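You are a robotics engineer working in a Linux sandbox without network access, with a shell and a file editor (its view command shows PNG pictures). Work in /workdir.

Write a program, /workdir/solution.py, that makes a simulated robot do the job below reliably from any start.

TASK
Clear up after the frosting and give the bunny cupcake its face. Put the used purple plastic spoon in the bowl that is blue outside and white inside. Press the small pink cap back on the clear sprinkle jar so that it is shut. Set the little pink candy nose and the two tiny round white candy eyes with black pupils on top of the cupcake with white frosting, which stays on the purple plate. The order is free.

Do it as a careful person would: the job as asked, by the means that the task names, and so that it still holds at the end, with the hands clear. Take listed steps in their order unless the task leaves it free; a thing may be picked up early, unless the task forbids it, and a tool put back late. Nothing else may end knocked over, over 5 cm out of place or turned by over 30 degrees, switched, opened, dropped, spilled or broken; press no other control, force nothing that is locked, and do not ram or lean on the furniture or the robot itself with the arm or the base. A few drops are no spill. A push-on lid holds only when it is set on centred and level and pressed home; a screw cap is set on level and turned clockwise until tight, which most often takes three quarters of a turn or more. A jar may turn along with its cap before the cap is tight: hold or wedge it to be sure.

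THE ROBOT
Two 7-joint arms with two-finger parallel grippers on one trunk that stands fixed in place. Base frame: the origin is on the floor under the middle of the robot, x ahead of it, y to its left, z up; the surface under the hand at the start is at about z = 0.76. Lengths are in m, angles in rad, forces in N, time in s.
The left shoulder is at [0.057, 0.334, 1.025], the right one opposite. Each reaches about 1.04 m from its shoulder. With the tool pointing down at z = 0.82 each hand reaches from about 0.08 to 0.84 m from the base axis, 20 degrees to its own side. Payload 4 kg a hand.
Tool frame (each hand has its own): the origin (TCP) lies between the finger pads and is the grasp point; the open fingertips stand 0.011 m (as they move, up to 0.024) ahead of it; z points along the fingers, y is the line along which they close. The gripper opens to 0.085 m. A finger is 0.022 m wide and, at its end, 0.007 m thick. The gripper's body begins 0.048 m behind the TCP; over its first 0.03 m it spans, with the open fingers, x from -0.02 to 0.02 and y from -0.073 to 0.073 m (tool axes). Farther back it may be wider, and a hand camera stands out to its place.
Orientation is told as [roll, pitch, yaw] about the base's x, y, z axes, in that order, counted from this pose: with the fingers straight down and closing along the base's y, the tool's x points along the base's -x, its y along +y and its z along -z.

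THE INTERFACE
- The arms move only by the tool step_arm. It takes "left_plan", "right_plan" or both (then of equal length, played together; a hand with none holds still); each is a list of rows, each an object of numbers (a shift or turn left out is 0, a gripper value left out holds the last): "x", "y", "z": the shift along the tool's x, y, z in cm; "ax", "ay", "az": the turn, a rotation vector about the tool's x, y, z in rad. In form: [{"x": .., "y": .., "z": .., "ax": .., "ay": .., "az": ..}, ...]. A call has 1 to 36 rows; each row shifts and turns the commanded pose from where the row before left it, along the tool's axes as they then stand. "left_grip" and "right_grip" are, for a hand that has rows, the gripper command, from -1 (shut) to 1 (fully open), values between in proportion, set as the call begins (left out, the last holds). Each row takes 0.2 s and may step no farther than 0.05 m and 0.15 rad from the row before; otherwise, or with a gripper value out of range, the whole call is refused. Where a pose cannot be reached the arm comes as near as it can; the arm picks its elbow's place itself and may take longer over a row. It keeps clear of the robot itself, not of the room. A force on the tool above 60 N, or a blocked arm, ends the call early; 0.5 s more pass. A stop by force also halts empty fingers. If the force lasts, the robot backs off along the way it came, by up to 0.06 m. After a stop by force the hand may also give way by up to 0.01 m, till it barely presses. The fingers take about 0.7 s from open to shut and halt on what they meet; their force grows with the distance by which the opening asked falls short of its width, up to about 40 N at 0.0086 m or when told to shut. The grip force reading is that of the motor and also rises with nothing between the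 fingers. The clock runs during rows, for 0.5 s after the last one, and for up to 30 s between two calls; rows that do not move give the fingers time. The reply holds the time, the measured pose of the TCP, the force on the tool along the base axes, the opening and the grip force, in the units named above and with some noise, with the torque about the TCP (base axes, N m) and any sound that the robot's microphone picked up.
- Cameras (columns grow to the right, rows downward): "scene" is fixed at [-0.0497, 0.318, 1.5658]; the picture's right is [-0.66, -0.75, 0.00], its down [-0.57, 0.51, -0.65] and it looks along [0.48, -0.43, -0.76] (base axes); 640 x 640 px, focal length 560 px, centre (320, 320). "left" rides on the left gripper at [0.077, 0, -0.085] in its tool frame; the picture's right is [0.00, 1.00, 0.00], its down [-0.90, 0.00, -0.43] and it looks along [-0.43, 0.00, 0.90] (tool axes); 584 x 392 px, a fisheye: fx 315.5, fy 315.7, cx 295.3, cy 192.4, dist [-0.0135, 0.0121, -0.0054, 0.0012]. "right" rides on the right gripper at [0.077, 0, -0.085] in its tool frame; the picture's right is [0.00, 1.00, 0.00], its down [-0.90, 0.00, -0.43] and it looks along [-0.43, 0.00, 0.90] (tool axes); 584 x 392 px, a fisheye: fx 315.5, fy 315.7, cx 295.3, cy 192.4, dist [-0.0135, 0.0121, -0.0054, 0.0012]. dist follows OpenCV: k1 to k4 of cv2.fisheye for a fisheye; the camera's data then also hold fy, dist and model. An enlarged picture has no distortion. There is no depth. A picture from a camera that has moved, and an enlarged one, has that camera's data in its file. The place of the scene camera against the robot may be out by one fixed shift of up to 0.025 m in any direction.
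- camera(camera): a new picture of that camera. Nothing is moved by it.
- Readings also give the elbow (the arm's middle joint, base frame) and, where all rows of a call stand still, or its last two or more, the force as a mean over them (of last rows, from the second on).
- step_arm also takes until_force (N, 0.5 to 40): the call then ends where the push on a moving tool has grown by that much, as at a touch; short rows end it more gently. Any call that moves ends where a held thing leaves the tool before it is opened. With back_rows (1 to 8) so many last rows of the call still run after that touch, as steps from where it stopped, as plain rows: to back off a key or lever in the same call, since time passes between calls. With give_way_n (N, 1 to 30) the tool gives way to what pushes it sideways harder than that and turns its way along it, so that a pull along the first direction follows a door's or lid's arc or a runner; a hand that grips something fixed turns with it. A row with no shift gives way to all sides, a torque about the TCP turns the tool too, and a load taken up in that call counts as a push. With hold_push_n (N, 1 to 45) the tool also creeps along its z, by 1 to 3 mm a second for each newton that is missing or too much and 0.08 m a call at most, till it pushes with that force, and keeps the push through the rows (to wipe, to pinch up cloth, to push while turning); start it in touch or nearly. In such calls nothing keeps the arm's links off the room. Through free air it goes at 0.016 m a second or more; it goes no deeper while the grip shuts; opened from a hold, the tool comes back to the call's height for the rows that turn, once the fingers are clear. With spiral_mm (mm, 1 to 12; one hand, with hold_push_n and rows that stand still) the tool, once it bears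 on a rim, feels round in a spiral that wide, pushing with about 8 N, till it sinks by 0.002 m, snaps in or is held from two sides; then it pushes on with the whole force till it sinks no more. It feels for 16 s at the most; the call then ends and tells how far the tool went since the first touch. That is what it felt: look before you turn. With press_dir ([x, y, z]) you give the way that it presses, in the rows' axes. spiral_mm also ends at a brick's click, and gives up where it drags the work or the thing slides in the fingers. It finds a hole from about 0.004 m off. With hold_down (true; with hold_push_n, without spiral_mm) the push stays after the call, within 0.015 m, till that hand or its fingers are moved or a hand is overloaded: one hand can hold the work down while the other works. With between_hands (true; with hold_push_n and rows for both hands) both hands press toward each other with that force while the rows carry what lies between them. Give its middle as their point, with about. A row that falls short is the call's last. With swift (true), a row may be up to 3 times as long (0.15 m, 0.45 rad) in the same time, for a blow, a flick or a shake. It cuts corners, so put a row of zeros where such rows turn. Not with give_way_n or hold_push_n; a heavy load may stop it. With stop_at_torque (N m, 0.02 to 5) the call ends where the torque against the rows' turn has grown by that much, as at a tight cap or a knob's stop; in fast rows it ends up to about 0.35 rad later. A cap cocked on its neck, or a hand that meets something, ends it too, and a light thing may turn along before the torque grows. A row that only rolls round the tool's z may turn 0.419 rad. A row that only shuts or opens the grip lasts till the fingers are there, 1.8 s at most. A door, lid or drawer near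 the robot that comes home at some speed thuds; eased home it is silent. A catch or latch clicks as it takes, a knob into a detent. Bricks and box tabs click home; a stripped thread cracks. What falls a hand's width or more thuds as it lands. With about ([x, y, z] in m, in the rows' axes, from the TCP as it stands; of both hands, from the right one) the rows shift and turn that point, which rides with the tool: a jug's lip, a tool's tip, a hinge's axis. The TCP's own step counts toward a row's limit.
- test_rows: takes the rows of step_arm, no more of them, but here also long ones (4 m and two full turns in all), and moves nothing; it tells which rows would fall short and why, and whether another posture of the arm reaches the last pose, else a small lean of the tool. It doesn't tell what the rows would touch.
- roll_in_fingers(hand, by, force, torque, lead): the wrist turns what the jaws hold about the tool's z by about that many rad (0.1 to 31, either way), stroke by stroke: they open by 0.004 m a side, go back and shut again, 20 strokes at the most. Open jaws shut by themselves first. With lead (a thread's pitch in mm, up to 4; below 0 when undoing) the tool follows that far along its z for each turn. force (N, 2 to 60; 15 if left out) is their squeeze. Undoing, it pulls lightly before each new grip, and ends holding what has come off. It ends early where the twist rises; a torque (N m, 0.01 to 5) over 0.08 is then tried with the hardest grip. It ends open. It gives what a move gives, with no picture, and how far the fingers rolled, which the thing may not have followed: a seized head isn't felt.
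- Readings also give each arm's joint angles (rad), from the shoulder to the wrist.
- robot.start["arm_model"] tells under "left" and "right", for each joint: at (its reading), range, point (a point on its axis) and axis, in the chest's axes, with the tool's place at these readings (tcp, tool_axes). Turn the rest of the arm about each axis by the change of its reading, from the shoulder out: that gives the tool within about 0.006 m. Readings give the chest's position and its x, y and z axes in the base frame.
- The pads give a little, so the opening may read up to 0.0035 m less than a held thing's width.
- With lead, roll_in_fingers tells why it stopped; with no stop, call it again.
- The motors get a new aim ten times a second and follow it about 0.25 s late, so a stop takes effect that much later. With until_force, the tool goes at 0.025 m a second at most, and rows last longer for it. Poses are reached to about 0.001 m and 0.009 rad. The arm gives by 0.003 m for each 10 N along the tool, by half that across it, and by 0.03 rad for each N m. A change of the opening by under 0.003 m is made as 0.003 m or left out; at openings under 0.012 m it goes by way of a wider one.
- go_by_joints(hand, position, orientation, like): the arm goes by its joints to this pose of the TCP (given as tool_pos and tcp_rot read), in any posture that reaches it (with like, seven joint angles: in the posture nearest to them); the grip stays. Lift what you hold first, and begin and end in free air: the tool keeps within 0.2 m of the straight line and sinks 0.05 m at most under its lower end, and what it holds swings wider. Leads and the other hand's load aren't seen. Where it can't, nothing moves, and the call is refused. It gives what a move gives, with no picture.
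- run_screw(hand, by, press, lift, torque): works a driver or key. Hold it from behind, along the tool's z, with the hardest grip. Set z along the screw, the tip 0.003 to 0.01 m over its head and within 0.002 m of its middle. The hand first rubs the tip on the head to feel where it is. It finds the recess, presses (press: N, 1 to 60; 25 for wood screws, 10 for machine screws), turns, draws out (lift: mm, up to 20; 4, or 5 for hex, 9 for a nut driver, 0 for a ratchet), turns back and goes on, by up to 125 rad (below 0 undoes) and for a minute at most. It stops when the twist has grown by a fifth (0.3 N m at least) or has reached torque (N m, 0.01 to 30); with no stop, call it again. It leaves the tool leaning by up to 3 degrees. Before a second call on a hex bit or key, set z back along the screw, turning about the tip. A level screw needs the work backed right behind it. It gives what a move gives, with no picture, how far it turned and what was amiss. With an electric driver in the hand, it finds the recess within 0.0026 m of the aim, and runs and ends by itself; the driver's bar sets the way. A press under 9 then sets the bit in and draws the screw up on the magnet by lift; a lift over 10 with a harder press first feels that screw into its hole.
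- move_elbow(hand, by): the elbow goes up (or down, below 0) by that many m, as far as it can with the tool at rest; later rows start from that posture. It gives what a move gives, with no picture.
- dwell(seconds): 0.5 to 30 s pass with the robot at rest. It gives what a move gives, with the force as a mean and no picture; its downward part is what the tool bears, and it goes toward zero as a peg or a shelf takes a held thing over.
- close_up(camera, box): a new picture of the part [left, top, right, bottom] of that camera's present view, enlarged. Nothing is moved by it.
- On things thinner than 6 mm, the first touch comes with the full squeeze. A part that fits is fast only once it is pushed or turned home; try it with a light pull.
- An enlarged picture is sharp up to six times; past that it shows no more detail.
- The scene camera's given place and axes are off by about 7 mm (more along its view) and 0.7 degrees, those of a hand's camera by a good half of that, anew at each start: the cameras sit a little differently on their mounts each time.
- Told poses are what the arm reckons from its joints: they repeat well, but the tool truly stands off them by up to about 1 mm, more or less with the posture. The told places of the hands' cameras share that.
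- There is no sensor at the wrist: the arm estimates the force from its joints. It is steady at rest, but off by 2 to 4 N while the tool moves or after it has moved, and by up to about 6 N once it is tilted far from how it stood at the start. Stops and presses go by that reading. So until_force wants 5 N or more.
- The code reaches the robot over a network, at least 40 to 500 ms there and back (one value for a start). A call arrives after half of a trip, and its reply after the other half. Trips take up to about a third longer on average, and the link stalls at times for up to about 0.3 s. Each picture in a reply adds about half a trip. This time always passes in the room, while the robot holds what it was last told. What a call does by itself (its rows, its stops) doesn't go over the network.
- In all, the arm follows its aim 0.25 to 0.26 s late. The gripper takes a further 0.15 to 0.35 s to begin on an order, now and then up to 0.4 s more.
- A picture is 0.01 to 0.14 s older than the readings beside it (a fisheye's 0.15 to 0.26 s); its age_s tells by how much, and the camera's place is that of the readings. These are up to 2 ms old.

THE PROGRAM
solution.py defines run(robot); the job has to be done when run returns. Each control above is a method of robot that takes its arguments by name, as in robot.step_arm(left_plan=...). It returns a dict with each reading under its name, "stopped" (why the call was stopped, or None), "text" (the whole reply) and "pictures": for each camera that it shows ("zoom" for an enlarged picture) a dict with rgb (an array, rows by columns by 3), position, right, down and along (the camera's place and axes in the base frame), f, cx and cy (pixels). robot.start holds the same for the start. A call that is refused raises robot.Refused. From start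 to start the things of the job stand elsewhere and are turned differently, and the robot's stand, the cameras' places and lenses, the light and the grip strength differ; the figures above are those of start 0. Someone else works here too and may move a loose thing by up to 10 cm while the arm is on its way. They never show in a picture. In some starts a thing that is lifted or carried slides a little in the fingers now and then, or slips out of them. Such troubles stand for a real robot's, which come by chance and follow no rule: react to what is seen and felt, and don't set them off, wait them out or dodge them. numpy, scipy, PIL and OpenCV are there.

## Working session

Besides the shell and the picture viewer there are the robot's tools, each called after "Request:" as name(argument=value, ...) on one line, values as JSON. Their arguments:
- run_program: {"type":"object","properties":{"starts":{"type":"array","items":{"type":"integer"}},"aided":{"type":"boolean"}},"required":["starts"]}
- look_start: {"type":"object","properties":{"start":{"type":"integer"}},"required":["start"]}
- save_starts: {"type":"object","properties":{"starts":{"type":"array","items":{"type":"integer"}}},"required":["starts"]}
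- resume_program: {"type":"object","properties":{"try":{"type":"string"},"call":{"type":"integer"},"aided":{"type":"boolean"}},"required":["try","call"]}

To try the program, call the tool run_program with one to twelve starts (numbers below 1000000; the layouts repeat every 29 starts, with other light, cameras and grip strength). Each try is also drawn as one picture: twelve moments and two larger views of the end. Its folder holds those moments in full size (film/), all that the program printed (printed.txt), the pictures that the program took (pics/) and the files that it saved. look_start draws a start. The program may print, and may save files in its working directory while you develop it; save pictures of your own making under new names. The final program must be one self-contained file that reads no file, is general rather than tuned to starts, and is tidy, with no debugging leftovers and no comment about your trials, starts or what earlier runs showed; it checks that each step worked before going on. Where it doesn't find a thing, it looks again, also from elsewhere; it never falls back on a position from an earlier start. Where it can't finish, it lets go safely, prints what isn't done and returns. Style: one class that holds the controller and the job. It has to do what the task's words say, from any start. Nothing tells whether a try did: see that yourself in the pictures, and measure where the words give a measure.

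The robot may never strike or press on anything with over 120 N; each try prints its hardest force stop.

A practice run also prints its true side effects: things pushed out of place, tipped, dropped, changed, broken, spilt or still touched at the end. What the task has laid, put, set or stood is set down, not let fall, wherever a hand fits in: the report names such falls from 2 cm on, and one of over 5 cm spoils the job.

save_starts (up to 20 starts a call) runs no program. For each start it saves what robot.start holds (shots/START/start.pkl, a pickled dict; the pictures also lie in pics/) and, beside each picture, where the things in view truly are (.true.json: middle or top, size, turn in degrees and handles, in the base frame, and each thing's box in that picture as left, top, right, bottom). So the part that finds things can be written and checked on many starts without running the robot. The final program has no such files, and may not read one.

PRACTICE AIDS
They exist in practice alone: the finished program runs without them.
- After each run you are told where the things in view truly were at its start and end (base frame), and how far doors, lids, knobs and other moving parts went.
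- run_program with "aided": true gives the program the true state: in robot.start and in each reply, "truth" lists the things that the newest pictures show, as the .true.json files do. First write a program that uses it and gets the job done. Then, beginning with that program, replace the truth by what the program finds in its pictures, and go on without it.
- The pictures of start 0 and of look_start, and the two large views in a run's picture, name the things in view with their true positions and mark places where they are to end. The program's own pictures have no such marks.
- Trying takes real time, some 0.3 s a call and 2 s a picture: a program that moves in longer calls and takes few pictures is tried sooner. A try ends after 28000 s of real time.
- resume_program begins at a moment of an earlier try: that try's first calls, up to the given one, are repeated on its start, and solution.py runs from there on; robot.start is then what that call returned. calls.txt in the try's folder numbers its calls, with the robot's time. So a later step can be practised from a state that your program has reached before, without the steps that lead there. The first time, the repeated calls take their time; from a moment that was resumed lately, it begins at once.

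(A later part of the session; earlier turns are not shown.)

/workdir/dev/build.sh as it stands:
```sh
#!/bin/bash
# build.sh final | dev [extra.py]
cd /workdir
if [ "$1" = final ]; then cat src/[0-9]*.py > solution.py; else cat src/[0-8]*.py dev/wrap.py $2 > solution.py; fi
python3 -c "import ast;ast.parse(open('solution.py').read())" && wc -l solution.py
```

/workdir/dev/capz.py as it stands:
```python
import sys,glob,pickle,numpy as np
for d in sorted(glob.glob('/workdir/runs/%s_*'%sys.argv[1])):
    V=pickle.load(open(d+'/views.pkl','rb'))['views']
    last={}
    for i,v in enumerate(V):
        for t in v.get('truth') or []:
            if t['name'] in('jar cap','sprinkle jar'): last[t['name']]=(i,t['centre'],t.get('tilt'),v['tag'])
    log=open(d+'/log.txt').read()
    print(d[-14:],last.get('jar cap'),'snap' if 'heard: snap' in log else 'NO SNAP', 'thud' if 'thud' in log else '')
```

```bash
cd /workdir; for r in runs/046_*; do echo "== $r"; grep -h STAGE $r/log.txt | cut -c1-90; done
```

```text
== runs/046_start12
STAGE lost stopped in row 6 (right hand): the held thing left the tool;
STAGE drop r98 b22 h45 -> plate ([0.35, -0.094, 0.77], 0, 93.0) cake [0.352, -0.075, 0.789
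STAGE    fetched in 1: plate ([0.35, -0.094, 0.77], 0, 93.0) cake [0.352, -0.075, 0.789]
STAGE drop r71 b33 h45 -> r48 b53 z8 t110 model3.0 plate ([0.35, -0.094, 0.77], 0, 93.0) c
STAGE    fetched in 1: r48 b57 z40 t110 model3.0 plate ([0.352, -0.097, 0.77], 0, 92.0) ca
STAGE drop r73 b77 h65 -> r59 b20 z5 t180 model3.0 plate ([0.352, -0.097, 0.77], 0, 92.0) 
STAGE    fetched in 1: r59 b21 z37 t180 model3.0 plate ([0.352, -0.098, 0.77], 0, 91.0) ca
== runs/046_start16
STAGE drop r72 b75 h45 -> r66 b51 z5 t0 model3.0 plate ([0.427, -0.05, 0.77], 0, 93.0) cak
STAGE    fetched in 3: r64 b61 z37 t180 model3.0 plate ([0.427, -0.05, 0.77], 0, 93.0) cak
STAGE drop r86 b85 h45 -> plate ([0.427, -0.05, 0.77], 0, 93.0) cake [0.417, -0.046, 0.789
STAGE    fetched in 1: plate ([0.427, -0.05, 0.77], 0, 93.0) cake [0.417, -0.046, 0.789]
STAGE drop r72 b86 h65 -> r100 b-24 z2 t0 model0.0 plate ([0.427, -0.05, 0.77], 0, 93.0) c
STAGE    fetched in 1: r134 b-26 z35 t0 model0.0 plate ([0.397, -0.034, 0.77], 0, 94.0) ca
== runs/046_start17
STAGE drop r93 b31 h65 -> plate ([0.432, -0.05, 0.77], 0, 93.0) cake [0.434, -0.031, 0.789
STAGE    fetched in 1: plate ([0.432, -0.05, 0.77], 0, 93.0) cake [0.434, -0.031, 0.789]
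STAGE drop r77 b77 h45 -> r52 b95 z5 t0 model3.0 plate ([0.432, -0.05, 0.77], 0, 93.0) cak
STAGE    fetched in 1: r52 b97 z38 t0 model3.0 plate ([0.432, -0.05, 0.77], 0, 93.0) cake 
STAGE drop r74 b80 h28 -> r64 b64 z5 t180 model3.0 plate ([0.432, -0.05, 0.77], 0, 93.0) c
STAGE    fetched in 1: r62 b66 z38 t180 model3.0 plate ([0.434, -0.051, 0.77], 0, 92.0) ca
== runs/046_start21
STAGE drop r81 b91 h65 -> r54 b79 z5 t180 model3.0 plate ([0.386, 0.0, 0.77], 0, 93.0) cak
STAGE    fetched in 1: r53 b77 z38 t180 model3.0 plate ([0.384, 0.0, 0.77], 0, 94.0) cake 
STAGE drop r82 b48 h65 -> r33 b25 z5 t180 model3.0 plate ([0.384, 0.0, 0.77], 0, 94.0) cak
STAGE    fetched in 1: r35 b22 z38 t180 model3.0 plate ([0.383, 0.001, 0.77], 0, 94.0) cak
STAGE drop r70 b59 h65 -> r61 b59 z5 t180 model3.0 plate ([0.383, 0.001, 0.77], 0, 94.0) c
STAGE    fetched in 1: r62 b59 z37 t180 model3.0 plate ([0.381, 0.001, 0.77], 0, 95.0) cak
== runs/046_start4
STAGE drop r96 b13 h28 -> r126 b2 z3 t180 model0.0 plate ([0.379, -0.05, 0.77], 0, 93.0) c
STAGE    fetched in 1: r125 b2 z35 t180 model0.0 plate ([0.379, -0.05, 0.77], 0, 93.0) cak
STAGE drop r71 b42 h65 -> r39 b-24 z5 t180 model3.0 plate ([0.379, -0.05, 0.77], 0, 93.0) 
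STAGE    fetched in 4: r36 b-27 z38 t180 model3.0 plate ([0.379, -0.05, 0.77], 0, 93.0) ca
STAGE drop r97 b84 h28 -> plate ([0.379, -0.05, 0.77], 0, 93.0) cake [0.375, -0.023, 0.789
STAGE    fetched in 1: plate ([0.379, -0.05, 0.77], 0, 93.0) cake [0.375, -0.023, 0.789]
== runs/046_start8
STAGE drop r75 b14 h28 -> r34 b-5 z5 t0 model3.0 plate ([0.35, -0.058, 0.77], 0, 93.0) cak
STAGE    fetched in 1: r32 b-5 z37 t1 model3.0 plate ([0.352, -0.056, 0.77], 0, 94.0) cake
STAGE drop r82 b11 h28 -> r41 b16 z5 t0 model3.0 plate ([0.352, -0.056, 0.77], 0, 94.0) ca
STAGE    fetched in 2: r40 b21 z35 t4 model3.0 plate ([0.351, -0.057, 0.77], 0, 93.0) cake
STAGE drop r94 b100 h65 -> r112 b92 z3 t180 model0.0 plate ([0.351, -0.057, 0.77], 0, 93.0
STAGE    fetched in 2: plate ([0.351, -0.094, 0.77], 0, 92.0) cake [0.338, -0.052, 0.789]
```

```bash
cd /workdir; dev/build.sh dev; rm -f runs/04[56]_*/views.pkl; python3 -c "print([n%29 for n in (309,310,311,312,313,314,315,316,317,318,302,341)])"; cat dev/lg.sh dev/sum.py | head -60
```

```text
1566 solution.py
[19, 20, 21, 22, 23, 24, 25, 26, 27, 28, 12, 22]
#!/bin/bash
# lg.sh run pattern
sed -e 's/\(left\|right\) joints allow a turn about the tool.s z of: \[[^]]*\]//g' -e 's/^ *//' /workdir/runs/$1/log.txt | grep -E "$2" | cut -c1-${3:-170}
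import sys,glob,re,pickle,numpy as np
for d in sorted(glob.glob('/workdir/runs/%s_start*'%sys.argv[1]),key=lambda d:int(d.split('start')[1])):
    L=[l.strip() for l in open(d+'/log.txt')]
    g=[l.split()[3] for l in L if l.startswith('> grasp')]
    snap=[re.search(r'F \[[^]]*\]',l).group(0) for l in L if 'heard: snap' in l]
    heard=[l.split()[0]+' '+l[l.index('heard'):][:40] for l in L if 'heard' in l and 'snap' not in l]
    print(d.split('/')[-1],'grasps',{k:g.count(k) for k in dict.fromkeys(g)},'surveys',sum(l.startswith('> survey') for l in L),'peers',sum(l.startswith('> peer') for l in L),snap,heard,[l.split()[4] for l in L if l.startswith('< stow')])
```

Request:
run_program(starts=[309,310,311,312,313,314,315,316,317,318,302,341], aided=true)

```text
start 309: the program ran to its end; ended at 296 s after 159 calls; force stops 0; side effects: none; picture: runs/047_start309/film.png
truly, at the start (base frame, m): plastic spoon middle [0.285, -0.413, 0.766], turned -11.0 degrees; cereal bowl middle [0.465, -0.245, 0.794], turned 90.0 degrees; sprinkle jar middle [0.334, 0.081, 0.812], turned 84.0 degrees; candy nose middle [0.559, -0.06, 0.762], turned -148.0 degrees; frosted cupcake middle [0.302, -0.076, 0.789]; candy eye middle [0.627, 0.011, 0.762], turned 132.0 degrees; candy eye middle [0.678, 0.156, 0.762], turned 32.0 degrees; plastic plate middle [0.645, -0.235, 0.77], turned 86.0 degrees; turntable platter middle [0.615, -0.48, 0.823], turned to 0.0 degrees (shut 0.0, open 360.0); sugar bunny ear middle [0.648, -0.273, 0.765], turned -100.0 degrees; sugar bunny ear middle [0.342, -0.134, 0.765], turned 114.0 degrees; sugar bunny ear middle [0.354, -0.107, 0.765], turned 98.0 degrees; sugar bunny ear middle [0.68, -0.27, 0.765], turned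 100.0 degrees; jar cap middle [0.38, 0.19, 0.765], turned 90.0 degrees; sugar bunny ear middle [0.685, -0.23, 0.765], turned 82.0 degrees; sugar bunny ear middle [0.678, -0.193, 0.765], turned 130.0 degrees
truly, at the end (base frame, m): plastic spoon middle [0.46, -0.219, 0.808], turned -79.0 degrees; cereal bowl middle [0.465, -0.245, 0.794], turned 90.0 degrees; sprinkle jar middle [0.337, 0.078, 0.812], turned 83.0 degrees; candy nose middle [0.324, -0.076, 0.811], turned -148.0 degrees; frosted cupcake middle [0.302, -0.076, 0.789]; candy eye middle [0.307, -0.06, 0.812], turned 119.0 degrees; candy eye middle [0.309, -0.093, 0.813], turned -75.0 degrees; golden syrup bottle flip lid middle [0.57, 0.45, 0.931], turned to -0.0 degrees (shut 0.0, open 150.0); plain cupcake in a blue case middle [0.34, 0.605, 0.801]; plastic spoon middle [0.36, 0.38, 0.766], turned -174.0 degrees; golden syrup bottle middle [0.57, 0.45, 0.843], turned 110.0 degrees; cooling rack middle [0.45, 0.64, 0.769], turned -180.0 degrees; plain cupcake in a pink case middle [0.449, 0.68, 0.801]; plain cupcake in a yellow case middle [0.559, 0.601, 0.802]; turntable platter middle [0.615, -0.48, 0.823], turned to 0.0 degrees (shut 0.0, open 360.0); ramekin middle [0.675, 0.395, 0.783], turned 90.0 degrees
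truly, parts that move: turntable platter turns from 0 (shut) to 360 (open) degrees: 0 at the start, 0 to 0 on the way, 0 at the end; golden syrup bottle flip lid turns from 0 (shut) to 150 (open) degrees: -0 at the start, -0 to -0 on the way, -0 at the end

start 310: the program ran to its end; ended at 561 s after 293 calls; force stops 0; side effects: none; picture: runs/047_start310/film.png
truly, at the start (base frame, m): plastic spoon middle [0.368, -0.236, 0.766], turned -4.0 degrees; cereal bowl middle [0.589, -0.2, 0.794], turned 90.0 degrees; sprinkle jar middle [0.526, 0.28, 0.812], turned 49.0 degrees; candy nose middle [0.481, -0.195, 0.762], turned -14.0 degrees; frosted cupcake middle [0.426, -0.031, 0.789]; candy eye middle [0.553, 0.01, 0.762], turned 119.0 degrees; jar cap middle [0.43, 0.19, 0.765], turned 90.0 degrees; liquorice whisker middle [0.402, -0.093, 0.764], turned 150.0 degrees; sugar bunny ear middle [0.466, -0.089, 0.765], turned 114.0 degrees; liquorice whisker middle [0.39, -0.068, 0.764], turned 120.0 degrees; plastic plate middle [0.424, -0.05, 0.77], turned 93.0 degrees; sugar bunny ear middle [0.478, -0.062, 0.765], turned 98.0 degrees; liquorice whisker middle [0.369, -0.044, 0.764], turned 90.0 degrees; golden syrup bottle flip lid middle [0.62, 0.45, 0.931], turned to -0.0 degrees (shut 0.0, open 150.0)
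truly, at the end (base frame, m): plastic spoon middle [0.586, -0.174, 0.807], turned -71.0 degrees; cereal bowl middle [0.595, -0.199, 0.794], turned 91.0 degrees; sprinkle jar middle [0.526, 0.275, 0.812], turned 47.0 degrees; candy nose middle [0.449, -0.033, 0.811], turned -44.0 degrees; frosted cupcake middle [0.426, -0.031, 0.789]; candy eye middle [0.433, -0.015, 0.812], turned 160.0 degrees; candy eye middle [0.431, -0.047, 0.812], turned 153.0 degrees; plain cupcake in a blue case middle [0.39, 0.605, 0.801]; golden syrup bottle flip lid middle [0.62, 0.45, 0.931], turned to -0.0 degrees (shut 0.0, open 150.0); plastic spoon middle [0.484, 0.425, 0.766], turned -174.0 degrees; jar cap middle [0.526, 0.275, 0.861], turned 108.0 degrees; golden syrup bottle middle [0.62, 0.45, 0.843], turned 110.0 degrees; cooling rack middle [0.5, 0.64, 0.769], turned -180.0 degrees; plain cupcake in a pink case middle [0.499, 0.68, 0.801]; plain cupcake in a yellow case middle [0.609, 0.601, 0.802]; turntable platter middle [0.665, -0.48, 0.823], turned to 0.0 degrees (shut 0.0, open 360.0)
truly, parts that move: golden syrup bottle flip lid turns from 0 (shut) to 150 (open) degrees: -0 at the start, -0 to -0 on the way, -0 at the end; turntable platter turns from 0 (shut) to 360 (open) degrees: 0 at the start, 0 to 0 on the way, 0 at the end
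At the nose: the nose is not between the fingers
At the nose: the nose is not between the fingers
At the nose: the nose is not between the fingers

start 311: the program ran to its end; ended at 374 s after 204 calls; force stops 0; side effects: none; picture: runs/047_start311/film.png
truly, at the start (base frame, m): plastic spoon middle [0.436, -0.24, 0.766], turned -100.0 degrees; cereal bowl middle [0.551, -0.15, 0.794], turned 90.0 degrees; sprinkle jar middle [0.464, 0.398, 0.812], turned 47.0 degrees; candy nose middle [0.621, 0.112, 0.762], turned 13.0 degrees; frosted cupcake middle [0.388, 0.019, 0.789]; golden syrup bottle flip lid middle [0.57, 0.5, 0.931], turned to -0.0 degrees (shut 0.0, open 150.0); jar cap middle [0.38, 0.24, 0.765], turned 90.0 degrees; sugar bunny ear middle [0.428, -0.039, 0.765], turned 114.0 degrees; sugar bunny ear middle [0.44, -0.012, 0.765], turned 98.0 degrees; golden syrup bottle middle [0.57, 0.5, 0.843], turned 110.0 degrees; liquorice whisker middle [0.364, -0.043, 0.764], turned 150.0 degrees; plastic plate middle [0.386, 0.0, 0.77], turned 93.0 degrees; liquorice whisker middle [0.352, -0.018, 0.764], turned 120.0 degrees; plastic spoon middle [0.446, 0.475, 0.766], turned -174.0 degrees; ramekin middle [0.675, 0.445, 0.783], turned 90.0 degrees; plastic plate middle [0.731, -0.14, 0.77], turned 86.0 degrees
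truly, at the end (base frame, m): plastic spoon middle [0.554, -0.123, 0.808], turned -103.0 degrees; cereal bowl middle [0.551, -0.15, 0.794], turned 90.0 degrees; sprinkle jar middle [0.465, 0.402, 0.812], turned 47.0 degrees; candy nose middle [0.384, 0.014, 0.811], turned 14.0 degrees; frosted cupcake middle [0.361, 0.016, 0.789]; candy eye middle [0.365, 0.0, 0.812], turned 91.0 degrees; candy eye middle [0.368, 0.032, 0.812], turned -31.0 degrees; jar cap middle [0.465, 0.402, 0.861], turned 106.0 degrees; golden syrup bottle flip lid middle [0.57, 0.5, 0.931], turned to -0.0 degrees (shut 0.0, open 150.0); plastic spoon middle [0.446, 0.475, 0.766], turned -174.0 degrees; golden syrup bottle middle [0.57, 0.5, 0.843], turned 110.0 degrees; plain cupcake in a blue case middle [0.34, 0.654, 0.801]; turntable platter middle [0.615, -0.43, 0.823], turned to 0.0 degrees (shut 0.0, open 360.0); cooling rack middle [0.45, 0.69, 0.769], turned 180.0 degrees; plain cupcake in a yellow case middle [0.56, 0.651, 0.802]; plain cupcake in a pink case middle [0.45, 0.73, 0.801]
truly, parts that move: golden syrup bottle flip lid turns from 0 (shut) to 150 (open) degrees: -0 at the start, -0 to -0 on the way, -0 at the end; turntable platter turns from 0 (shut) to 360 (open) degrees: 0 at the start, 0 to 0 on the way, 0 at the end
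At the eye: the eye has been moved, or is hidden from this side

start 312: the program ran to its end; ended at 449 s after 226 calls; force stops 0; side effects: none; picture: runs/047_start312/film.png
truly, at the start (base frame, m): plastic spoon middle [0.338, -0.49, 0.766], turned 162.0 degrees; cereal bowl middle [0.324, -0.306, 0.794], turned 137.0 degrees; sprinkle jar middle [0.595, 0.208, 0.812], turned 65.0 degrees; candy nose middle [0.533, -0.034, 0.762], turned -111.0 degrees; frosted cupcake middle [0.302, -0.072, 0.789]; candy eye middle [0.601, 0.111, 0.762], turned 60.0 degrees; candy eye middle [0.559, 0.044, 0.762], turned 35.0 degrees; jar cap middle [0.38, 0.19, 0.765], turned 90.0 degrees; golden syrup bottle flip lid middle [0.57, 0.45, 0.931], turned to -0.0 degrees (shut 0.0, open 150.0); sugar bunny ear middle [0.354, -0.103, 0.765], turned 98.0 degrees; plastic plate middle [0.3, -0.091, 0.77], turned 93.0 degrees; sugar bunny ear middle [0.342, -0.13, 0.765], turned 114.0 degrees; plastic spoon middle [0.36, 0.384, 0.766], turned -174.0 degrees; sponge middle [0.685, -0.046, 0.776]; liquorice whisker middle [0.245, -0.085, 0.764], turned 90.0 degrees; liquorice whisker middle [0.278, -0.134, 0.764], turned 150.0 degrees
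truly, at the end (base frame, m): plastic spoon middle [0.336, -0.331, 0.806], turned 116.0 degrees; cereal bowl middle [0.324, -0.306, 0.794], turned 137.0 degrees; sprinkle jar middle [0.596, 0.204, 0.812], turned 67.0 degrees; candy nose middle [0.298, -0.065, 0.811], turned 67.0 degrees; frosted cupcake middle [0.275, -0.066, 0.789]; candy eye middle [0.281, -0.082, 0.813], turned 146.0 degrees; candy eye middle [0.28, -0.05, 0.812], turned -2.0 degrees; plastic spoon middle [0.36, 0.384, 0.766], turned -174.0 degrees; turntable platter middle [0.615, -0.48, 0.823], turned to 0.0 degrees (shut 0.0, open 360.0); cake turntable middle [0.615, -0.48, 0.786], turned 90.0 degrees; jar cap middle [0.596, 0.204, 0.861], turned 96.0 degrees
truly, parts that move: golden syrup bottle flip lid turns from 0 (shut) to 150 (open) degrees: -0 at the start, -0 to -0 on the way, -0 at the end; turntable platter turns from 0 (shut) to 360 (open) degrees: 0 at the start, 0 to 0 on the way, 0 at the end
At the nose: stopped in row 9 (right hand): the held thing left the tool; the commanded pose is now the measured one

start 313: the program ran to its end; ended at 285 s after 150 calls; force stops 0; side effects: none; picture: runs/047_start313/film.png
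truly, at the start (base frame, m): plastic spoon middle [0.332, -0.42, 0.766], turned -84.0 degrees; cereal bowl middle [0.515, -0.208, 0.794], turned 90.0 degrees; sprinkle jar middle [0.628, 0.216, 0.812], turned -89.0 degrees; candy nose middle [0.47, -0.08, 0.762], turned 20.0 degrees; frosted cupcake middle [0.352, -0.039, 0.789]; candy eye middle [0.452, 0.056, 0.762], turned -103.0 degrees; jar cap middle [0.43, 0.24, 0.765], turned 90.0 degrees; sugar bunny ear middle [0.392, -0.097, 0.765], turned 114.0 degrees; sugar bunny ear middle [0.404, -0.07, 0.765], turned 98.0 degrees; liquorice whisker middle [0.328, -0.101, 0.764], turned 150.0 degrees; plastic plate middle [0.35, -0.058, 0.77], turned 93.0 degrees; liquorice whisker middle [0.316, -0.076, 0.764], turned 120.0 degrees; golden syrup bottle flip lid middle [0.62, 0.5, 0.931], turned to -0.0 degrees (shut 0.0, open 150.0); plastic spoon middle [0.41, 0.417, 0.766], turned -174.0 degrees
truly, at the end (base frame, m): plastic spoon middle [0.51, -0.181, 0.807], turned -85.0 degrees; cereal bowl middle [0.515, -0.208, 0.794], turned 90.0 degrees; sprinkle jar middle [0.629, 0.213, 0.812], turned -89.0 degrees; candy nose middle [0.377, -0.04, 0.81], turned 15.0 degrees; frosted cupcake middle [0.352, -0.039, 0.789]; candy eye middle [0.361, -0.022, 0.811], turned -104.0 degrees; candy eye middle [0.355, -0.056, 0.813], turned -73.0 degrees; plastic spoon middle [0.41, 0.417, 0.766], turned -174.0 degrees; turntable platter middle [0.665, -0.43, 0.823], turned to 0.0 degrees (shut 0.0, open 360.0); cake turntable middle [0.665, -0.43, 0.786], turned 90.0 degrees; jar cap middle [0.629, 0.213, 0.861], turned 92.0 degrees
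truly, parts that move: golden syrup bottle flip lid turns from 0 (shut) to 150 (open) degrees: -0 at the start, -0 to -0 on the way, -0 at the end; turntable platter turns from 0 (shut) to 360 (open) degrees: 0 at the start, 0 to 0 on the way, 0 at the end

start 314: the program ran to its end; ended at 355 s after 186 calls; force stops 0; side effects: none; picture: runs/047_start314/film.png
truly, at the start (base frame, m): plastic spoon middle [0.375, -0.317, 0.766], turned 27.0 degrees; cereal bowl middle [0.465, -0.165, 0.794], turned 90.0 degrees; sprinkle jar middle [0.584, 0.025, 0.812], turned -141.0 degrees; candy nose middle [0.404, 0.143, 0.762], turned 173.0 degrees; frosted cupcake middle [0.302, 0.004, 0.789]; candy eye middle [0.604, 0.158, 0.762], turned -17.0 degrees; candy eye middle [0.477, 0.11, 0.762], turned -71.0 degrees; sugar bunny ear middle [0.342, -0.054, 0.765], turned 114.0 degrees; sugar bunny ear middle [0.354, -0.027, 0.765], turned 98.0 degrees; liquorice whisker middle [0.278, -0.058, 0.764], turned 150.0 degrees; plastic plate middle [0.3, -0.015, 0.77], turned 93.0 degrees; jar cap middle [0.38, 0.19, 0.765], turned 90.0 degrees; liquorice whisker middle [0.266, -0.033, 0.764], turned 120.0 degrees; plastic plate middle [0.645, -0.155, 0.77], turned 86.0 degrees; sugar bunny ear middle [0.648, -0.193, 0.765], turned -100.0 degrees; golden syrup bottle flip lid middle [0.57, 0.45, 0.931], turned to -0.0 degrees (shut 0.0, open 150.0)
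truly, at the end (base frame, m): plastic spoon middle [0.472, -0.191, 0.808], turned 108.0 degrees; cereal bowl middle [0.465, -0.165, 0.794], turned 90.0 degrees; sprinkle jar middle [0.588, 0.024, 0.812], turned -140.0 degrees; candy nose middle [0.324, 0.002, 0.811], turned 172.0 degrees; frosted cupcake middle [0.302, 0.004, 0.789]; candy eye middle [0.31, 0.02, 0.812], turned -98.0 degrees; candy eye middle [0.305, -0.012, 0.812], turned 1.0 degrees; plastic spoon middle [0.36, 0.46, 0.766], turned -174.0 degrees; golden syrup bottle middle [0.57, 0.45, 0.843], turned 110.0 degrees; cooling rack middle [0.45, 0.64, 0.769], turned 180.0 degrees; plain cupcake in a pink case middle [0.45, 0.68, 0.801]; plain cupcake in a yellow case middle [0.56, 0.601, 0.802]; turntable platter middle [0.615, -0.48, 0.823], turned to 0.0 degrees (shut 0.0, open 360.0); cake turntable middle [0.615, -0.48, 0.786], turned 90.0 degrees
truly, parts that move: golden syrup bottle flip lid turns from 0 (shut) to 150 (open) degrees: -0 at the start, -0 to -0 on the way, -0 at the end; turntable platter turns from 0 (shut) to 360 (open) degrees: 0 at the start, 0 to 0 on the way, 0 at the end
At the cap: stopped in row 9 (left hand): the held thing left the tool; the commanded pose is now the measured one

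start 315: the program ran to its end; ended at 314 s after 166 calls; force stops 0; side effects: none; picture: runs/047_start315/film.png
truly, at the start (base frame, m): plastic spoon middle [0.483, -0.454, 0.766], turned -98.0 degrees; cereal bowl middle [0.515, -0.193, 0.794], turned 90.0 degrees; sprinkle jar middle [0.657, 0.151, 0.812], turned -28.0 degrees; candy nose middle [0.608, 0.069, 0.762], turned -172.0 degrees; frosted cupcake middle [0.352, -0.024, 0.789]; candy eye middle [0.734, 0.151, 0.762], turned -100.0 degrees; candy eye middle [0.562, 0.116, 0.762], turned 129.0 degrees; sugar bunny ear middle [0.392, -0.082, 0.765], turned 114.0 degrees; sugar bunny ear middle [0.404, -0.055, 0.765], turned 98.0 degrees; liquorice whisker middle [0.328, -0.086, 0.764], turned 150.0 degrees; plastic plate middle [0.35, -0.043, 0.77], turned 93.0 degrees; liquorice whisker middle [0.316, -0.061, 0.764], turned 120.0 degrees; liquorice whisker middle [0.295, -0.037, 0.764], turned 90.0 degrees; jar cap middle [0.43, 0.24, 0.765], turned 90.0 degrees; plastic plate middle [0.695, -0.183, 0.77], turned 86.0 degrees; sugar bunny ear middle [0.698, -0.221, 0.765], turned -100.0 degrees
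truly, at the end (base frame, m): plastic spoon middle [0.519, -0.166, 0.808], turned -100.0 degrees; cereal bowl middle [0.515, -0.193, 0.794], turned 90.0 degrees; sprinkle jar middle [0.657, 0.145, 0.812], turned -30.0 degrees; candy nose middle [0.373, -0.024, 0.811], turned -178.0 degrees; frosted cupcake middle [0.352, -0.024, 0.789]; candy eye middle [0.357, -0.04, 0.813], turned -38.0 degrees; candy eye middle [0.358, -0.009, 0.812], turned 96.0 degrees; plastic spoon middle [0.41, 0.432, 0.766], turned -174.0 degrees; golden syrup bottle middle [0.62, 0.5, 0.843], turned 110.0 degrees; turntable platter middle [0.665, -0.43, 0.823], turned to 0.0 degrees (shut 0.0, open 360.0); cake turntable middle [0.665, -0.43, 0.786], turned 90.0 degrees
truly, parts that move: golden syrup bottle flip lid turns from 0 (shut) to 150 (open) degrees: -0 at the start, -0 to -0 on the way, -0 at the end; turntable platter turns from 0 (shut) to 360 (open) degrees: 0 at the start, 0 to 0 on the way, 0 at the end

start 316: the program ran to its end; ended at 305 s after 155 calls; force stops 0; side effects: none; picture: runs/047_start316/film.png
truly, at the start (base frame, m): plastic spoon middle [0.317, -0.436, 0.766], turned 51.0 degrees; cereal bowl middle [0.465, -0.191, 0.794], turned 90.0 degrees; sprinkle jar middle [0.708, 0.227, 0.812], turned -119.0 degrees; candy nose middle [0.586, 0.048, 0.762], turned -167.0 degrees; frosted cupcake middle [0.302, -0.022, 0.789]; candy eye middle [0.628, 0.226, 0.762], turned 126.0 degrees; candy eye middle [0.349, 0.095, 0.762], turned 92.0 degrees; sugar bunny ear middle [0.342, -0.08, 0.765], turned 114.0 degrees; sugar bunny ear middle [0.354, -0.053, 0.765], turned 98.0 degrees; liquorice whisker middle [0.278, -0.084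, 0.764], turned 150.0 degrees; plastic plate middle [0.3, -0.041, 0.77], turned 93.0 degrees; jar cap middle [0.38, 0.24, 0.765], turned 90.0 degrees; liquorice whisker middle [0.266, -0.059, 0.764], turned 120.0 degrees; plastic plate middle [0.645, -0.181, 0.77], turned 86.0 degrees; golden syrup bottle flip lid middle [0.57, 0.5, 0.931], turned to -0.0 degrees (shut 0.0, open 150.0); sugar bunny ear middle [0.648, -0.219, 0.765], turned -100.0 degrees
truly, at the end (base frame, m): plastic spoon middle [0.471, -0.217, 0.808], turned 105.0 degrees; cereal bowl middle [0.465, -0.191, 0.794], turned 90.0 degrees; sprinkle jar middle [0.708, 0.223, 0.812], turned -120.0 degrees; candy nose middle [0.324, -0.024, 0.811], turned -169.0 degrees; frosted cupcake middle [0.302, -0.022, 0.789]; candy eye middle [0.309, -0.006, 0.812], turned 115.0 degrees; candy eye middle [0.306, -0.039, 0.813], turned 30.0 degrees; golden syrup bottle flip lid middle [0.57, 0.5, 0.931], turned to -0.0 degrees (shut 0.0, open 150.0); plastic spoon middle [0.36, 0.434, 0.766], turned -174.0 degrees; golden syrup bottle middle [0.57, 0.5, 0.843], turned 110.0 degrees; turntable platter middle [0.615, -0.43, 0.823], turned to 0.0 degrees (shut 0.0, open 360.0); cooling rack middle [0.45, 0.69, 0.769], turned -180.0 degrees; plain cupcake in a yellow case middle [0.559, 0.651, 0.802]; plain cupcake in a pink case middle [0.449, 0.73, 0.801]; cake turntable middle [0.615, -0.43, 0.786], turned 90.0 degrees
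truly, parts that move: golden syrup bottle flip lid turns from 0 (shut) to 150 (open) degrees: -0 at the start, -0 to -0 on the way, -0 at the end; turntable platter turns from 0 (shut) to 360 (open) degrees: 0 at the start, 0 to 0 on the way, 0 at the end

start 317: the program ran to its end; ended at 311 s after 152 calls; force stops 0; side effects: none; picture: runs/047_start317/film.png
truly, at the start (base frame, m): plastic spoon middle [0.357, -0.365, 0.766], turned -109.0 degrees; cereal bowl middle [0.51, -0.25, 0.794], turned 90.0 degrees; sprinkle jar middle [0.7, 0.17, 0.812], turned 127.0 degrees; candy nose middle [0.384, 0.093, 0.762], turned 164.0 degrees; frosted cupcake middle [0.347, -0.081, 0.789]; golden syrup bottle flip lid middle [0.57, 0.4, 0.931], turned to -0.0 degrees (shut 0.0, open 150.0); jar cap middle [0.38, 0.14, 0.765], turned 90.0 degrees; golden syrup bottle middle [0.57, 0.4, 0.843], turned 110.0 degrees; sugar bunny ear middle [0.387, -0.139, 0.765], turned 114.0 degrees; sugar bunny ear middle [0.399, -0.112, 0.765], turned 98.0 degrees; plastic spoon middle [0.405, 0.375, 0.766], turned -174.0 degrees; plastic plate middle [0.345, -0.1, 0.77], turned 93.0 degrees; liquorice whisker middle [0.323, -0.143, 0.764], turned 150.0 degrees; liquorice whisker middle [0.311, -0.118, 0.764], turned 120.0 degrees; ramekin middle [0.675, 0.345, 0.783], turned 90.0 degrees
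truly, at the end (base frame, m): plastic spoon middle [0.521, -0.224, 0.807], turned -112.0 degrees; cereal bowl middle [0.51, -0.25, 0.794], turned 90.0 degrees; candy nose middle [0.369, -0.079, 0.811], turned 160.0 degrees; frosted cupcake middle [0.347, -0.081, 0.789]; candy eye middle [0.353, -0.097, 0.812], turned -27.0 degrees; candy eye middle [0.352, -0.066, 0.812], turned 63.0 degrees; golden syrup bottle flip lid middle [0.57, 0.4, 0.931], turned to -0.0 degrees (shut 0.0, open 150.0); plain cupcake in a blue case middle [0.34, 0.555, 0.801]; plastic spoon middle [0.405, 0.375, 0.766], turned -174.0 degrees; plain cupcake in a pink case middle [0.449, 0.63, 0.801]; cooling rack middle [0.45, 0.59, 0.769], turned -180.0 degrees; golden syrup bottle middle [0.57, 0.4, 0.843], turned 110.0 degrees; plain cupcake in a yellow case middle [0.559, 0.551, 0.802]; turntable platter middle [0.615, -0.53, 0.823], turned to 0.0 degrees (shut 0.0, open 360.0); cake turntable middle [0.615, -0.53, 0.786], turned 90.0 degrees; ramekin middle [0.675, 0.345, 0.783], turned 90.0 degrees
truly, parts that move: golden syrup bottle flip lid turns from 0 (shut) to 150 (open) degrees: -0 at the start, -0 to -0 on the way, -0 at the end; turntable platter turns from 0 (shut) to 360 (open) degrees: 0 at the start, 0 to 0 on the way, 0 at the end

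start 318: the program ran to its end; ended at 346 s after 167 calls; force stops 0; side effects: none; picture: runs/047_start318/film.png
truly, at the start (base frame, m): plastic spoon middle [0.319, -0.379, 0.766], turned -61.0 degrees; cereal bowl middle [0.565, -0.258, 0.794], turned -86.0 degrees; sprinkle jar middle [0.51, 0.351, 0.812], turned -128.0 degrees; candy nose middle [0.577, 0.138, 0.762], turned 108.0 degrees; frosted cupcake middle [0.414, -0.031, 0.789]; sugar bunny ear middle [0.454, -0.089, 0.765], turned 114.0 degrees; sugar bunny ear middle [0.466, -0.062, 0.765], turned 98.0 degrees; plastic plate middle [0.412, -0.05, 0.77], turned 93.0 degrees; jar cap middle [0.43, 0.19, 0.765], turned 90.0 degrees; golden syrup bottle flip lid middle [0.62, 0.45, 0.931], turned to -0.0 degrees (shut 0.0, open 150.0); plastic spoon middle [0.472, 0.425, 0.766], turned -174.0 degrees; golden syrup bottle middle [0.62, 0.45, 0.843], turned 110.0 degrees
truly, at the end (base frame, m): plastic spoon middle [0.563, -0.232, 0.808], turned -83.0 degrees; cereal bowl middle [0.565, -0.258, 0.794], turned -86.0 degrees; sprinkle jar middle [0.51, 0.347, 0.812], turned -126.0 degrees; candy nose middle [0.438, -0.031, 0.811], turned 106.0 degrees; frosted cupcake middle [0.414, -0.031, 0.789]; candy eye middle [0.42, -0.015, 0.812], turned 110.0 degrees; candy eye middle [0.419, -0.048, 0.813], turned 176.0 degrees; jar cap middle [0.51, 0.347, 0.861], turned 91.0 degrees; plain cupcake in a blue case middle [0.39, 0.605, 0.801]; plastic spoon middle [0.472, 0.425, 0.766], turned -174.0 degrees; golden syrup bottle middle [0.62, 0.45, 0.843], turned 110.0 degrees; cooling rack middle [0.5, 0.64, 0.769], turned -180.0 degrees; plain cupcake in a pink case middle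 [0.499, 0.68, 0.801]; plain cupcake in a yellow case middle [0.609, 0.601, 0.802]; turntable platter middle [0.665, -0.48, 0.823], turned to 0.0 degrees (shut 0.0, open 360.0)
truly, parts that move: golden syrup bottle flip lid turns from 0 (shut) to 150 (open) degrees: -0 at the start, -0 to -0 on the way, -0 at the end; turntable platter turns from 0 (shut) to 360 (open) degrees: 0 at the start, 0 to 0 on the way, 0 at the end
At the nose: the nose has been moved, or is hidden from this side

start 302: the program ran to its end; ended at 303 s after 152 calls; force stops 0; side effects: none; picture: runs/047_start302/film.png
truly, at the start (base frame, m): plastic spoon middle [0.437, -0.433, 0.766], turned -29.0 degrees; cereal bowl middle [0.381, -0.28, 0.794], turned -179.0 degrees; sprinkle jar middle [0.766, 0.168, 0.812], turned -121.0 degrees; candy nose middle [0.562, -0.085, 0.762], turned 59.0 degrees; frosted cupcake middle [0.352, -0.075, 0.789]; candy eye middle [0.483, 0.031, 0.762], turned 174.0 degrees; jar cap middle [0.43, 0.19, 0.765], turned 90.0 degrees; sugar bunny ear middle [0.392, -0.133, 0.765], turned 114.0 degrees; sugar bunny ear middle [0.404, -0.106, 0.765], turned 98.0 degrees; liquorice whisker middle [0.328, -0.137, 0.764], turned 150.0 degrees; turntable platter middle [0.665, -0.48, 0.823], turned to 0.0 degrees (shut 0.0, open 360.0); plastic plate middle [0.35, -0.094, 0.77], turned 93.0 degrees; liquorice whisker middle [0.316, -0.112, 0.764], turned 120.0 degrees; golden syrup bottle flip lid middle [0.62, 0.45, 0.931], turned to -0.0 degrees (shut 0.0, open 150.0); sugar bunny ear middle [0.698, -0.272, 0.765], turned -100.0 degrees; plastic plate middle [0.695, -0.234, 0.77], turned 86.0 degrees
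truly, at the end (base frame, m): plastic spoon middle [0.374, -0.252, 0.806], turned -77.0 degrees; cereal bowl middle [0.381, -0.28, 0.794], turned -179.0 degrees; sprinkle jar middle [0.768, 0.165, 0.812], turned -120.0 degrees; candy nose middle [0.375, -0.074, 0.811], turned 63.0 degrees; frosted cupcake middle [0.352, -0.075, 0.789]; candy eye middle [0.359, -0.091, 0.813], turned 172.0 degrees; candy eye middle [0.356, -0.059, 0.812], turned 137.0 degrees; plain cupcake in a blue case middle [0.39, 0.605, 0.801]; plastic spoon middle [0.41, 0.381, 0.766], turned -174.0 degrees; golden syrup bottle middle [0.62, 0.45, 0.843], turned 110.0 degrees; cooling rack middle [0.5, 0.64, 0.769], turned -180.0 degrees; plain cupcake in a pink case middle [0.499, 0.68, 0.801]; turntable platter middle [0.665, -0.48, 0.823], turned to 0.0 degrees (shut 0.0, open 360.0); cake turntable middle [0.665, -0.48, 0.786], turned 90.0 degrees; liquorice whisker middle [0.328, -0.137, 0.764], turned 150.0 degrees; sugar bunny ear middle [0.392, -0.133, 0.765], turned 114.0 degrees
truly, parts that move: turntable platter turns from 0 (shut) to 360 (open) degrees: 0 at the start, 0 to 0 on the way, 0 at the end; golden syrup bottle flip lid turns from 0 (shut) to 150 (open) degrees: -0 at the start, -0 to -0 on the way, -0 at the end

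start 341: the program ran to its end; ended at 337 s after 170 calls; force stops 0; side effects: none; picture: runs/047_start341/film.png
truly, at the start (base frame, m): plastic spoon middle [0.338, -0.49, 0.766], turned 162.0 degrees; cereal bowl middle [0.324, -0.306, 0.794], turned 136.0 degrees; sprinkle jar middle [0.595, 0.208, 0.812], turned 65.0 degrees; candy nose middle [0.533, -0.034, 0.762], turned -111.0 degrees; frosted cupcake middle [0.302, -0.072, 0.789]; plastic plate middle [0.645, -0.231, 0.77], turned 86.0 degrees; sugar bunny ear middle [0.648, -0.269, 0.765], turned -100.0 degrees; sugar bunny ear middle [0.342, -0.13, 0.765], turned 114.0 degrees; sugar bunny ear middle [0.354, -0.103, 0.765], turned 98.0 degrees; sugar bunny ear middle [0.678, -0.189, 0.765], turned 130.0 degrees; sugar bunny ear middle [0.685, -0.226, 0.765], turned 82.0 degrees; sugar bunny ear middle [0.68, -0.266, 0.765], turned 100.0 degrees; turntable platter middle [0.615, -0.48, 0.823], turned to 0.0 degrees (shut 0.0, open 360.0); jar cap middle [0.38, 0.19, 0.765], turned 90.0 degrees; plastic plate middle [0.3, -0.091, 0.77], turned 93.0 degrees; liquorice whisker middle [0.278, -0.134, 0.764], turned 150.0 degrees
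truly, at the end (base frame, m): plastic spoon middle [0.331, -0.279, 0.807], turned -106.0 degrees; cereal bowl middle [0.324, -0.306, 0.794], turned 137.0 degrees; sprinkle jar middle [0.596, 0.204, 0.812], turned 65.0 degrees; candy nose middle [0.327, -0.072, 0.81], turned -117.0 degrees; frosted cupcake middle [0.302, -0.072, 0.789]; candy eye middle [0.308, -0.091, 0.813], turned -15.0 degrees; candy eye middle [0.306, -0.057, 0.812], turned 62.0 degrees; golden syrup bottle flip lid middle [0.57, 0.45, 0.931], turned to -0.0 degrees (shut 0.0, open 150.0); plain cupcake in a blue case middle [0.34, 0.604, 0.801]; plastic spoon middle [0.36, 0.384, 0.766], turned -174.0 degrees; golden syrup bottle middle [0.57, 0.45, 0.843], turned 110.0 degrees; cooling rack middle [0.45, 0.64, 0.769], turned 180.0 degrees; plain cupcake in a pink case middle [0.45, 0.68, 0.801]; plain cupcake in a yellow case middle [0.56, 0.601, 0.802]; turntable platter middle [0.615, -0.48, 0.823], turned to 0.0 degrees (shut 0.0, open 360.0); cake turntable middle [0.615, -0.48, 0.786], turned 90.0 degrees
truly, parts that move: turntable platter turns from 0 (shut) to 360 (open) degrees: 0 at the start, 0 to 0 on the way, 0 at the end; golden syrup bottle flip lid turns from 0 (shut) to 150 (open) degrees: -0 at the start, -0 to -0 on the way, -0 at the end
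At the nose: the nose has been moved, or is hidden from this side
```

```bash
cd /workdir/dev; python3 sum.py 047; python3 capz.py 047; for s in 310 311; do echo == $s; ./lg.sh 047_start$s '!!|> uncover|> search|> grasp|> move_dish|> add_candy|< read_face|heard|< measure .*(nose|None)|> lose' 150; done
```

```text
047_start302 grasps {'cap': 1, 'nose': 1, 'eye': 2, 'spoon': 1} surveys 1 peers 12 ['F [-2.8, -3.1, 16.8]'] [] []
047_start309 grasps {'cap': 1, 'nose': 1, 'eye': 2, 'spoon': 1} surveys 1 peers 12 ['F [-1.9, 3.8, 23.9]'] [] []
047_start310 grasps {'cap': 1, 'nose': 4, 'eye': 3, 'spoon': 1} surveys 3 peers 23 ['F [-4.6, -1.3, 18.2]'] [] []
047_start311 grasps {'cap': 1, 'nose': 1, 'eye': 2, 'spoon': 1} surveys 2 peers 19 ['F [-3.1, 1.5, 18.0]'] [] []
047_start312 grasps {'cap': 1, 'nose': 2, 'eye': 2, 'spoon': 1} surveys 2 peers 18 ['F [-3.7, 1.9, 21.6]'] [] []
047_start313 grasps {'cap': 1, 'nose': 1, 'eye': 2, 'spoon': 1} surveys 1 peers 12 ['F [-2.9, 0.8, 18.2]'] [] []
047_start314 grasps {'cap': 2, 'nose': 1, 'eye': 3, 'spoon': 1} surveys 1 peers 15 ['F [-2.7, 0.6, 13.8]'] [] []
047_start315 grasps {'cap': 1, 'nose': 1, 'eye': 2, 'spoon': 1} surveys 1 peers 13 ['F [-3.6, 3.0, 18.6]'] [] []
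047_start316 grasps {'cap': 1, 'nose': 1, 'eye': 2, 'spoon': 1} surveys 1 peers 12 ['F [-2.3, 2.7, 19.9]'] [] []
047_start317 grasps {'cap': 1, 'nose': 1, 'eye': 2, 'spoon': 1} surveys 1 peers 12 ['F [-1.9, -0.1, 12.8]'] [] []
047_start318 grasps {'cap': 1, 'nose': 1, 'eye': 2, 'spoon': 1} surveys 1 peers 15 ['F [-3.3, 0.2, 17.5]'] [] []
047_start341 grasps {'cap': 1, 'nose': 1, 'eye': 2, 'spoon': 1} surveys 1 peers 15 ['F [-2.8, 1.8, 23.3]'] [] []
s/047_start302 (34, [0.768, 0.165, 0.861], 0, 'add_candy/pick/measure') snap 
s/047_start309 (47, [0.337, 0.078, 0.861], 0, 'add_candy/read_face') snap 
s/047_start310 (101, [0.526, 0.275, 0.861], 0, 'stow_spoon/move_dish/read_face') snap 
s/047_start311 (81, [0.465, 0.402, 0.861], 0, 'stow_spoon') snap 
s/047_start312 (75, [0.596, 0.204, 0.861], 0, 'stow_spoon/find/peer') snap 
s/047_start313 (43, [0.629, 0.213, 0.861], 0, 'add_candy/bring_over/measure') snap 
s/047_start314 (63, [0.588, 0.024, 0.861], 0, 'stow_spoon') snap 
s/047_start315 (49, [0.657, 0.145, 0.861], 0, 'add_candy/read_face') snap 
s/047_start316 (42, [0.708, 0.223, 0.861], 0, 'add_candy/pick/measure') snap 
s/047_start317 (34, [0.701, 0.174, 0.861], 0, 'add_candy/pick/measure') snap 
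s/047_start318 (61, [0.51, 0.347, 0.861], 0, 'stow_spoon') snap 
s/047_start341 (54, [0.596, 0.204, 0.861], 0, 'add_candy/read_face') snap 
== 310
> grasp left cap [0.4298 0.1915 0.7775 1.5859 0.0000] 0.0500
> lose
#64 l t116.6 n4 [0.5276 0.2740 0.8901] F [-4.6, -1.3, 18.2] w 0.0201 g1.1 heard: snap
> add_candy nose
< measure [0.4261 -0.0316 0.8020] ERR[cupcake] mm [ 0.1 -0.6] z 0.789 tilt None cpu0.0
< read_face None {'nose': 0, 'eye': 0} cpu1.0
< measure [0.4796 -0.1952 0.7625] ERR[nose] mm [-1.4 -0.2] z 0.762 tilt 0 cpu0.2
< measure [0.4804 -0.1955 0.7625] ERR[nose] mm [-0.6 -0.5] z 0.762 tilt 0 cpu0.2
> grasp right nose [0.4789 -0.1951 0.7863 3.3528 0.2800] 0.0060
< measure None  cpu0.2
> lose
!! RuntimeError the nose is not between the fingers
!! RuntimeError the nose is not between the fingers
!! RuntimeError the nose is not between the fingers
> add_candy nose
< measure [0.4273 -0.0312 0.8020] ERR[cupcake] mm [ 1.3 -0.2] z 0.789 tilt None cpu0.0
< read_face None {'nose': 0, 'eye': 0} cpu1.0
< measure [0.4834 -0.1923 0.7625] ERR[nose] mm [-1.6 -0.3] z 0.762 tilt 0 cpu0.2
< measure [0.4827 -0.1919 0.7625] ERR[nose] mm [-2.3  0.1] z 0.762 tilt 0 cpu0.2
> grasp right nose [0.4816 -0.1909 0.7863 2.8582 0.2800] 0.0060
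< measure None  cpu0.2
> lose
!! RuntimeError the nose is not between the fingers
!! RuntimeError the nose is not between the fingers
!! RuntimeError the nose is not between the fingers
> add_candy nose
< measure [0.4262 -0.0315 0.8020] ERR[cupcake] mm [ 0.2 -0.5] z 0.789 tilt None cpu0.0
< read_face None {'nose': 0, 'eye': 0} cpu1.0
< measure [0.4887 -0.1922 0.7625] ERR[nose] mm [-2.3 -0.2] z 0.762 tilt 0 cpu0.2
< measure [0.4896 -0.1921 0.7625] ERR[nose] mm [-1.4 -0.1] z 0.762 tilt 0 cpu0.2
> grasp right nose [0.4882 -0.1918 0.7863 3.4526 0.2800] 0.0060
< measure None  cpu0.2
> lose
!! RuntimeError the nose is not between the fingers
!! RuntimeError the nose is not between the fingers
!! RuntimeError the nose is not between the fingers
> add_candy nose
< measure [0.4273 -0.0313 0.8020] ERR[cupcake] mm [ 1.3 -0.3] z 0.789 tilt None cpu0.0
< read_face None {'nose': 0, 'eye': 0} cpu1.1
< measure [0.4950 -0.1916 0.7625] ERR[nose] mm [-1.  -0.6] z 0.762 tilt 0 cpu0.2
> move_dish bowl [0.0578 -0.0045 0.0404]
< measure [0.4263 -0.0317 0.8020] ERR[cupcake] mm [ 0.3 -0.7] z 0.789 tilt None cpu0.0
< read_face None {'nose': 0, 'eye': 0} cpu1.0
< measure [0.4955 -0.1916 0.7625] ERR[nose] mm [-0.5 -0.6] z 0.762 tilt 0 cpu0.2
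< measure [0.4937 -0.1912 0.7625] ERR[nose] mm [-2.3 -0.2] z 0.762 tilt 0 cpu0.2
> grasp right nose [0.4941 -0.1906 0.7842 2.6524 0.0000] 0.0060
< measure [0.4289 -0.0350 0.8020] ERR[cupcake] mm [ 2.9 -4. ] z 0.789 tilt None cpu0.1
> lose
< measure [0.4262 -0.0315 0.8020] ERR[cupcake] mm [ 0.2 -0.5] z 0.789 tilt None cpu0.0
< read_face None {'nose': 1, 'eye': 0} cpu0.9
> add_candy eye
> grasp left eye [0.5526 0.0100 0.7842 3.1627 0.0000] 0.0078
< measure None  cpu0.2
< measure [0.4266 -0.0312 0.8020] ERR[cupcake] mm [ 0.6 -0.2] z 0.789 tilt None cpu0.1
> lose
< measure [0.4266 -0.0317 0.8020] ERR[cupcake] mm [ 0.6 -0.7] z 0.789 tilt None cpu0.0
< read_face None {'nose': 1, 'eye': 1} cpu0.9
> add_candy eye
> grasp left eye [0.6576 0.0007 0.7842 2.6369 0.0000] 0.0078
> lose
> grasp left eye [0.6575 0.0007 0.7842 2.6369 0.0000] 0.0077
< measure None  cpu0.2
< measure [0.4278 -0.0344 0.8020] ERR[cupcake] mm [ 1.8 -3.4] z 0.789 tilt None cpu0.1
> lose
< measure [0.4264 -0.0315 0.8020] ERR[cupcake] mm [ 0.4 -0.5] z 0.789 tilt None cpu0.0
< read_face None {'nose': 1, 'eye': 2} cpu0.9
> move_dish bowl 0
< measure [0.4253 -0.0311 0.8020] ERR[cupcake] mm [-0.7 -0.1] z 0.789 tilt None cpu0.0
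< read_face None {'nose': 1, 'eye': 2} cpu1.1
> grasp right spoon [0.3673 -0.2352 0.7837 3.0903 0.0000] 0.0030
> lose
== 311
> grasp left cap [0.3803 0.2414 0.7775 1.0760 0.0000] 0.0500
> lose
#61 l t114.7 n4 [0.4639 0.4031 0.8902] F [-3.1, 1.5, 18.0] w 0.0184 g5.5 heard: snap
> add_candy nose
< measure [0.3881 0.0194 0.8020] ERR[cupcake] mm [0.1 0.4] z 0.789 tilt None cpu0.0
< read_face None {'nose': 0, 'eye': 0} cpu0.9
< measure [0.6198 0.1135 0.7625] ERR[nose] mm [-1.2  1.5] z 0.762 tilt 0 cpu0.2
< measure [0.6183 0.1141 0.7625] ERR[nose] mm [-2.7  2.1] z 0.762 tilt 0 cpu0.2
> grasp left nose [0.6191 0.1139 0.7842 1.3779 0.0000] 0.0060
< measure [0.3887 0.0180 0.8020] ERR[cupcake] mm [ 0.7 -1. ] z 0.789 tilt None cpu0.1
> lose
< measure [0.3879 0.0195 0.8020] ERR[cupcake] mm [-0.1  0.5] z 0.789 tilt None cpu0.0
< read_face None {'nose': 1, 'eye': 0} cpu1.1
> add_candy eye
< measure None  cpu0.2
!! RuntimeError the eye has been moved, or is hidden from this side
!! RuntimeError the eye has been moved, or is hidden from this side
> add_candy eye
< measure [0.3887 0.0192 0.8020] ERR[cupcake] mm [0.7 0.2] z 0.789 tilt None cpu0.0
< read_face None {'nose': 1, 'eye': 0} cpu1.0
< measure None  cpu0.2
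> grasp left eye [0.3952 0.1650 0.7842 2.6825 0.0000] 0.0078
< measure None  cpu0.2
< measure [0.3887 0.0193 0.8020] ERR[cupcake] mm [0.7 0.3] z 0.789 tilt None cpu0.1
> lose
< measure [0.3884 0.0193 0.8020] ERR[cupcake] mm [0.4 0.3] z 0.789 tilt None cpu0.0
< read_face None {'nose': 1, 'eye': 1} cpu1.0
> add_candy eye
< measure None  cpu0.2
> move_dish plate [-0.0378 -0.0042 0.0047]
< measure [0.3607 0.0161 0.8020] ERR[cupcake] mm [-0.3  0.1] z 0.789 tilt None cpu0.0
< read_face None {'nose': 1, 'eye': 1} cpu1.0
> grasp left eye [0.4994 0.0146 0.7842 1.6228 0.0000] 0.0078
< measure None  cpu0.2
< measure [0.3622 0.0128 0.8020] ERR[cupcake] mm [ 1.2 -3.2] z 0.789 tilt None cpu0.1
> lose
< measure [0.3616 0.0164 0.8020] ERR[cupcake] mm [0.6 0.4] z 0.789 tilt None cpu0.0
< read_face None {'nose': 1, 'eye': 2} cpu0.9
> grasp right spoon [0.4356 -0.2413 0.7837 4.5391 0.0000] 0.0030
> lose
```

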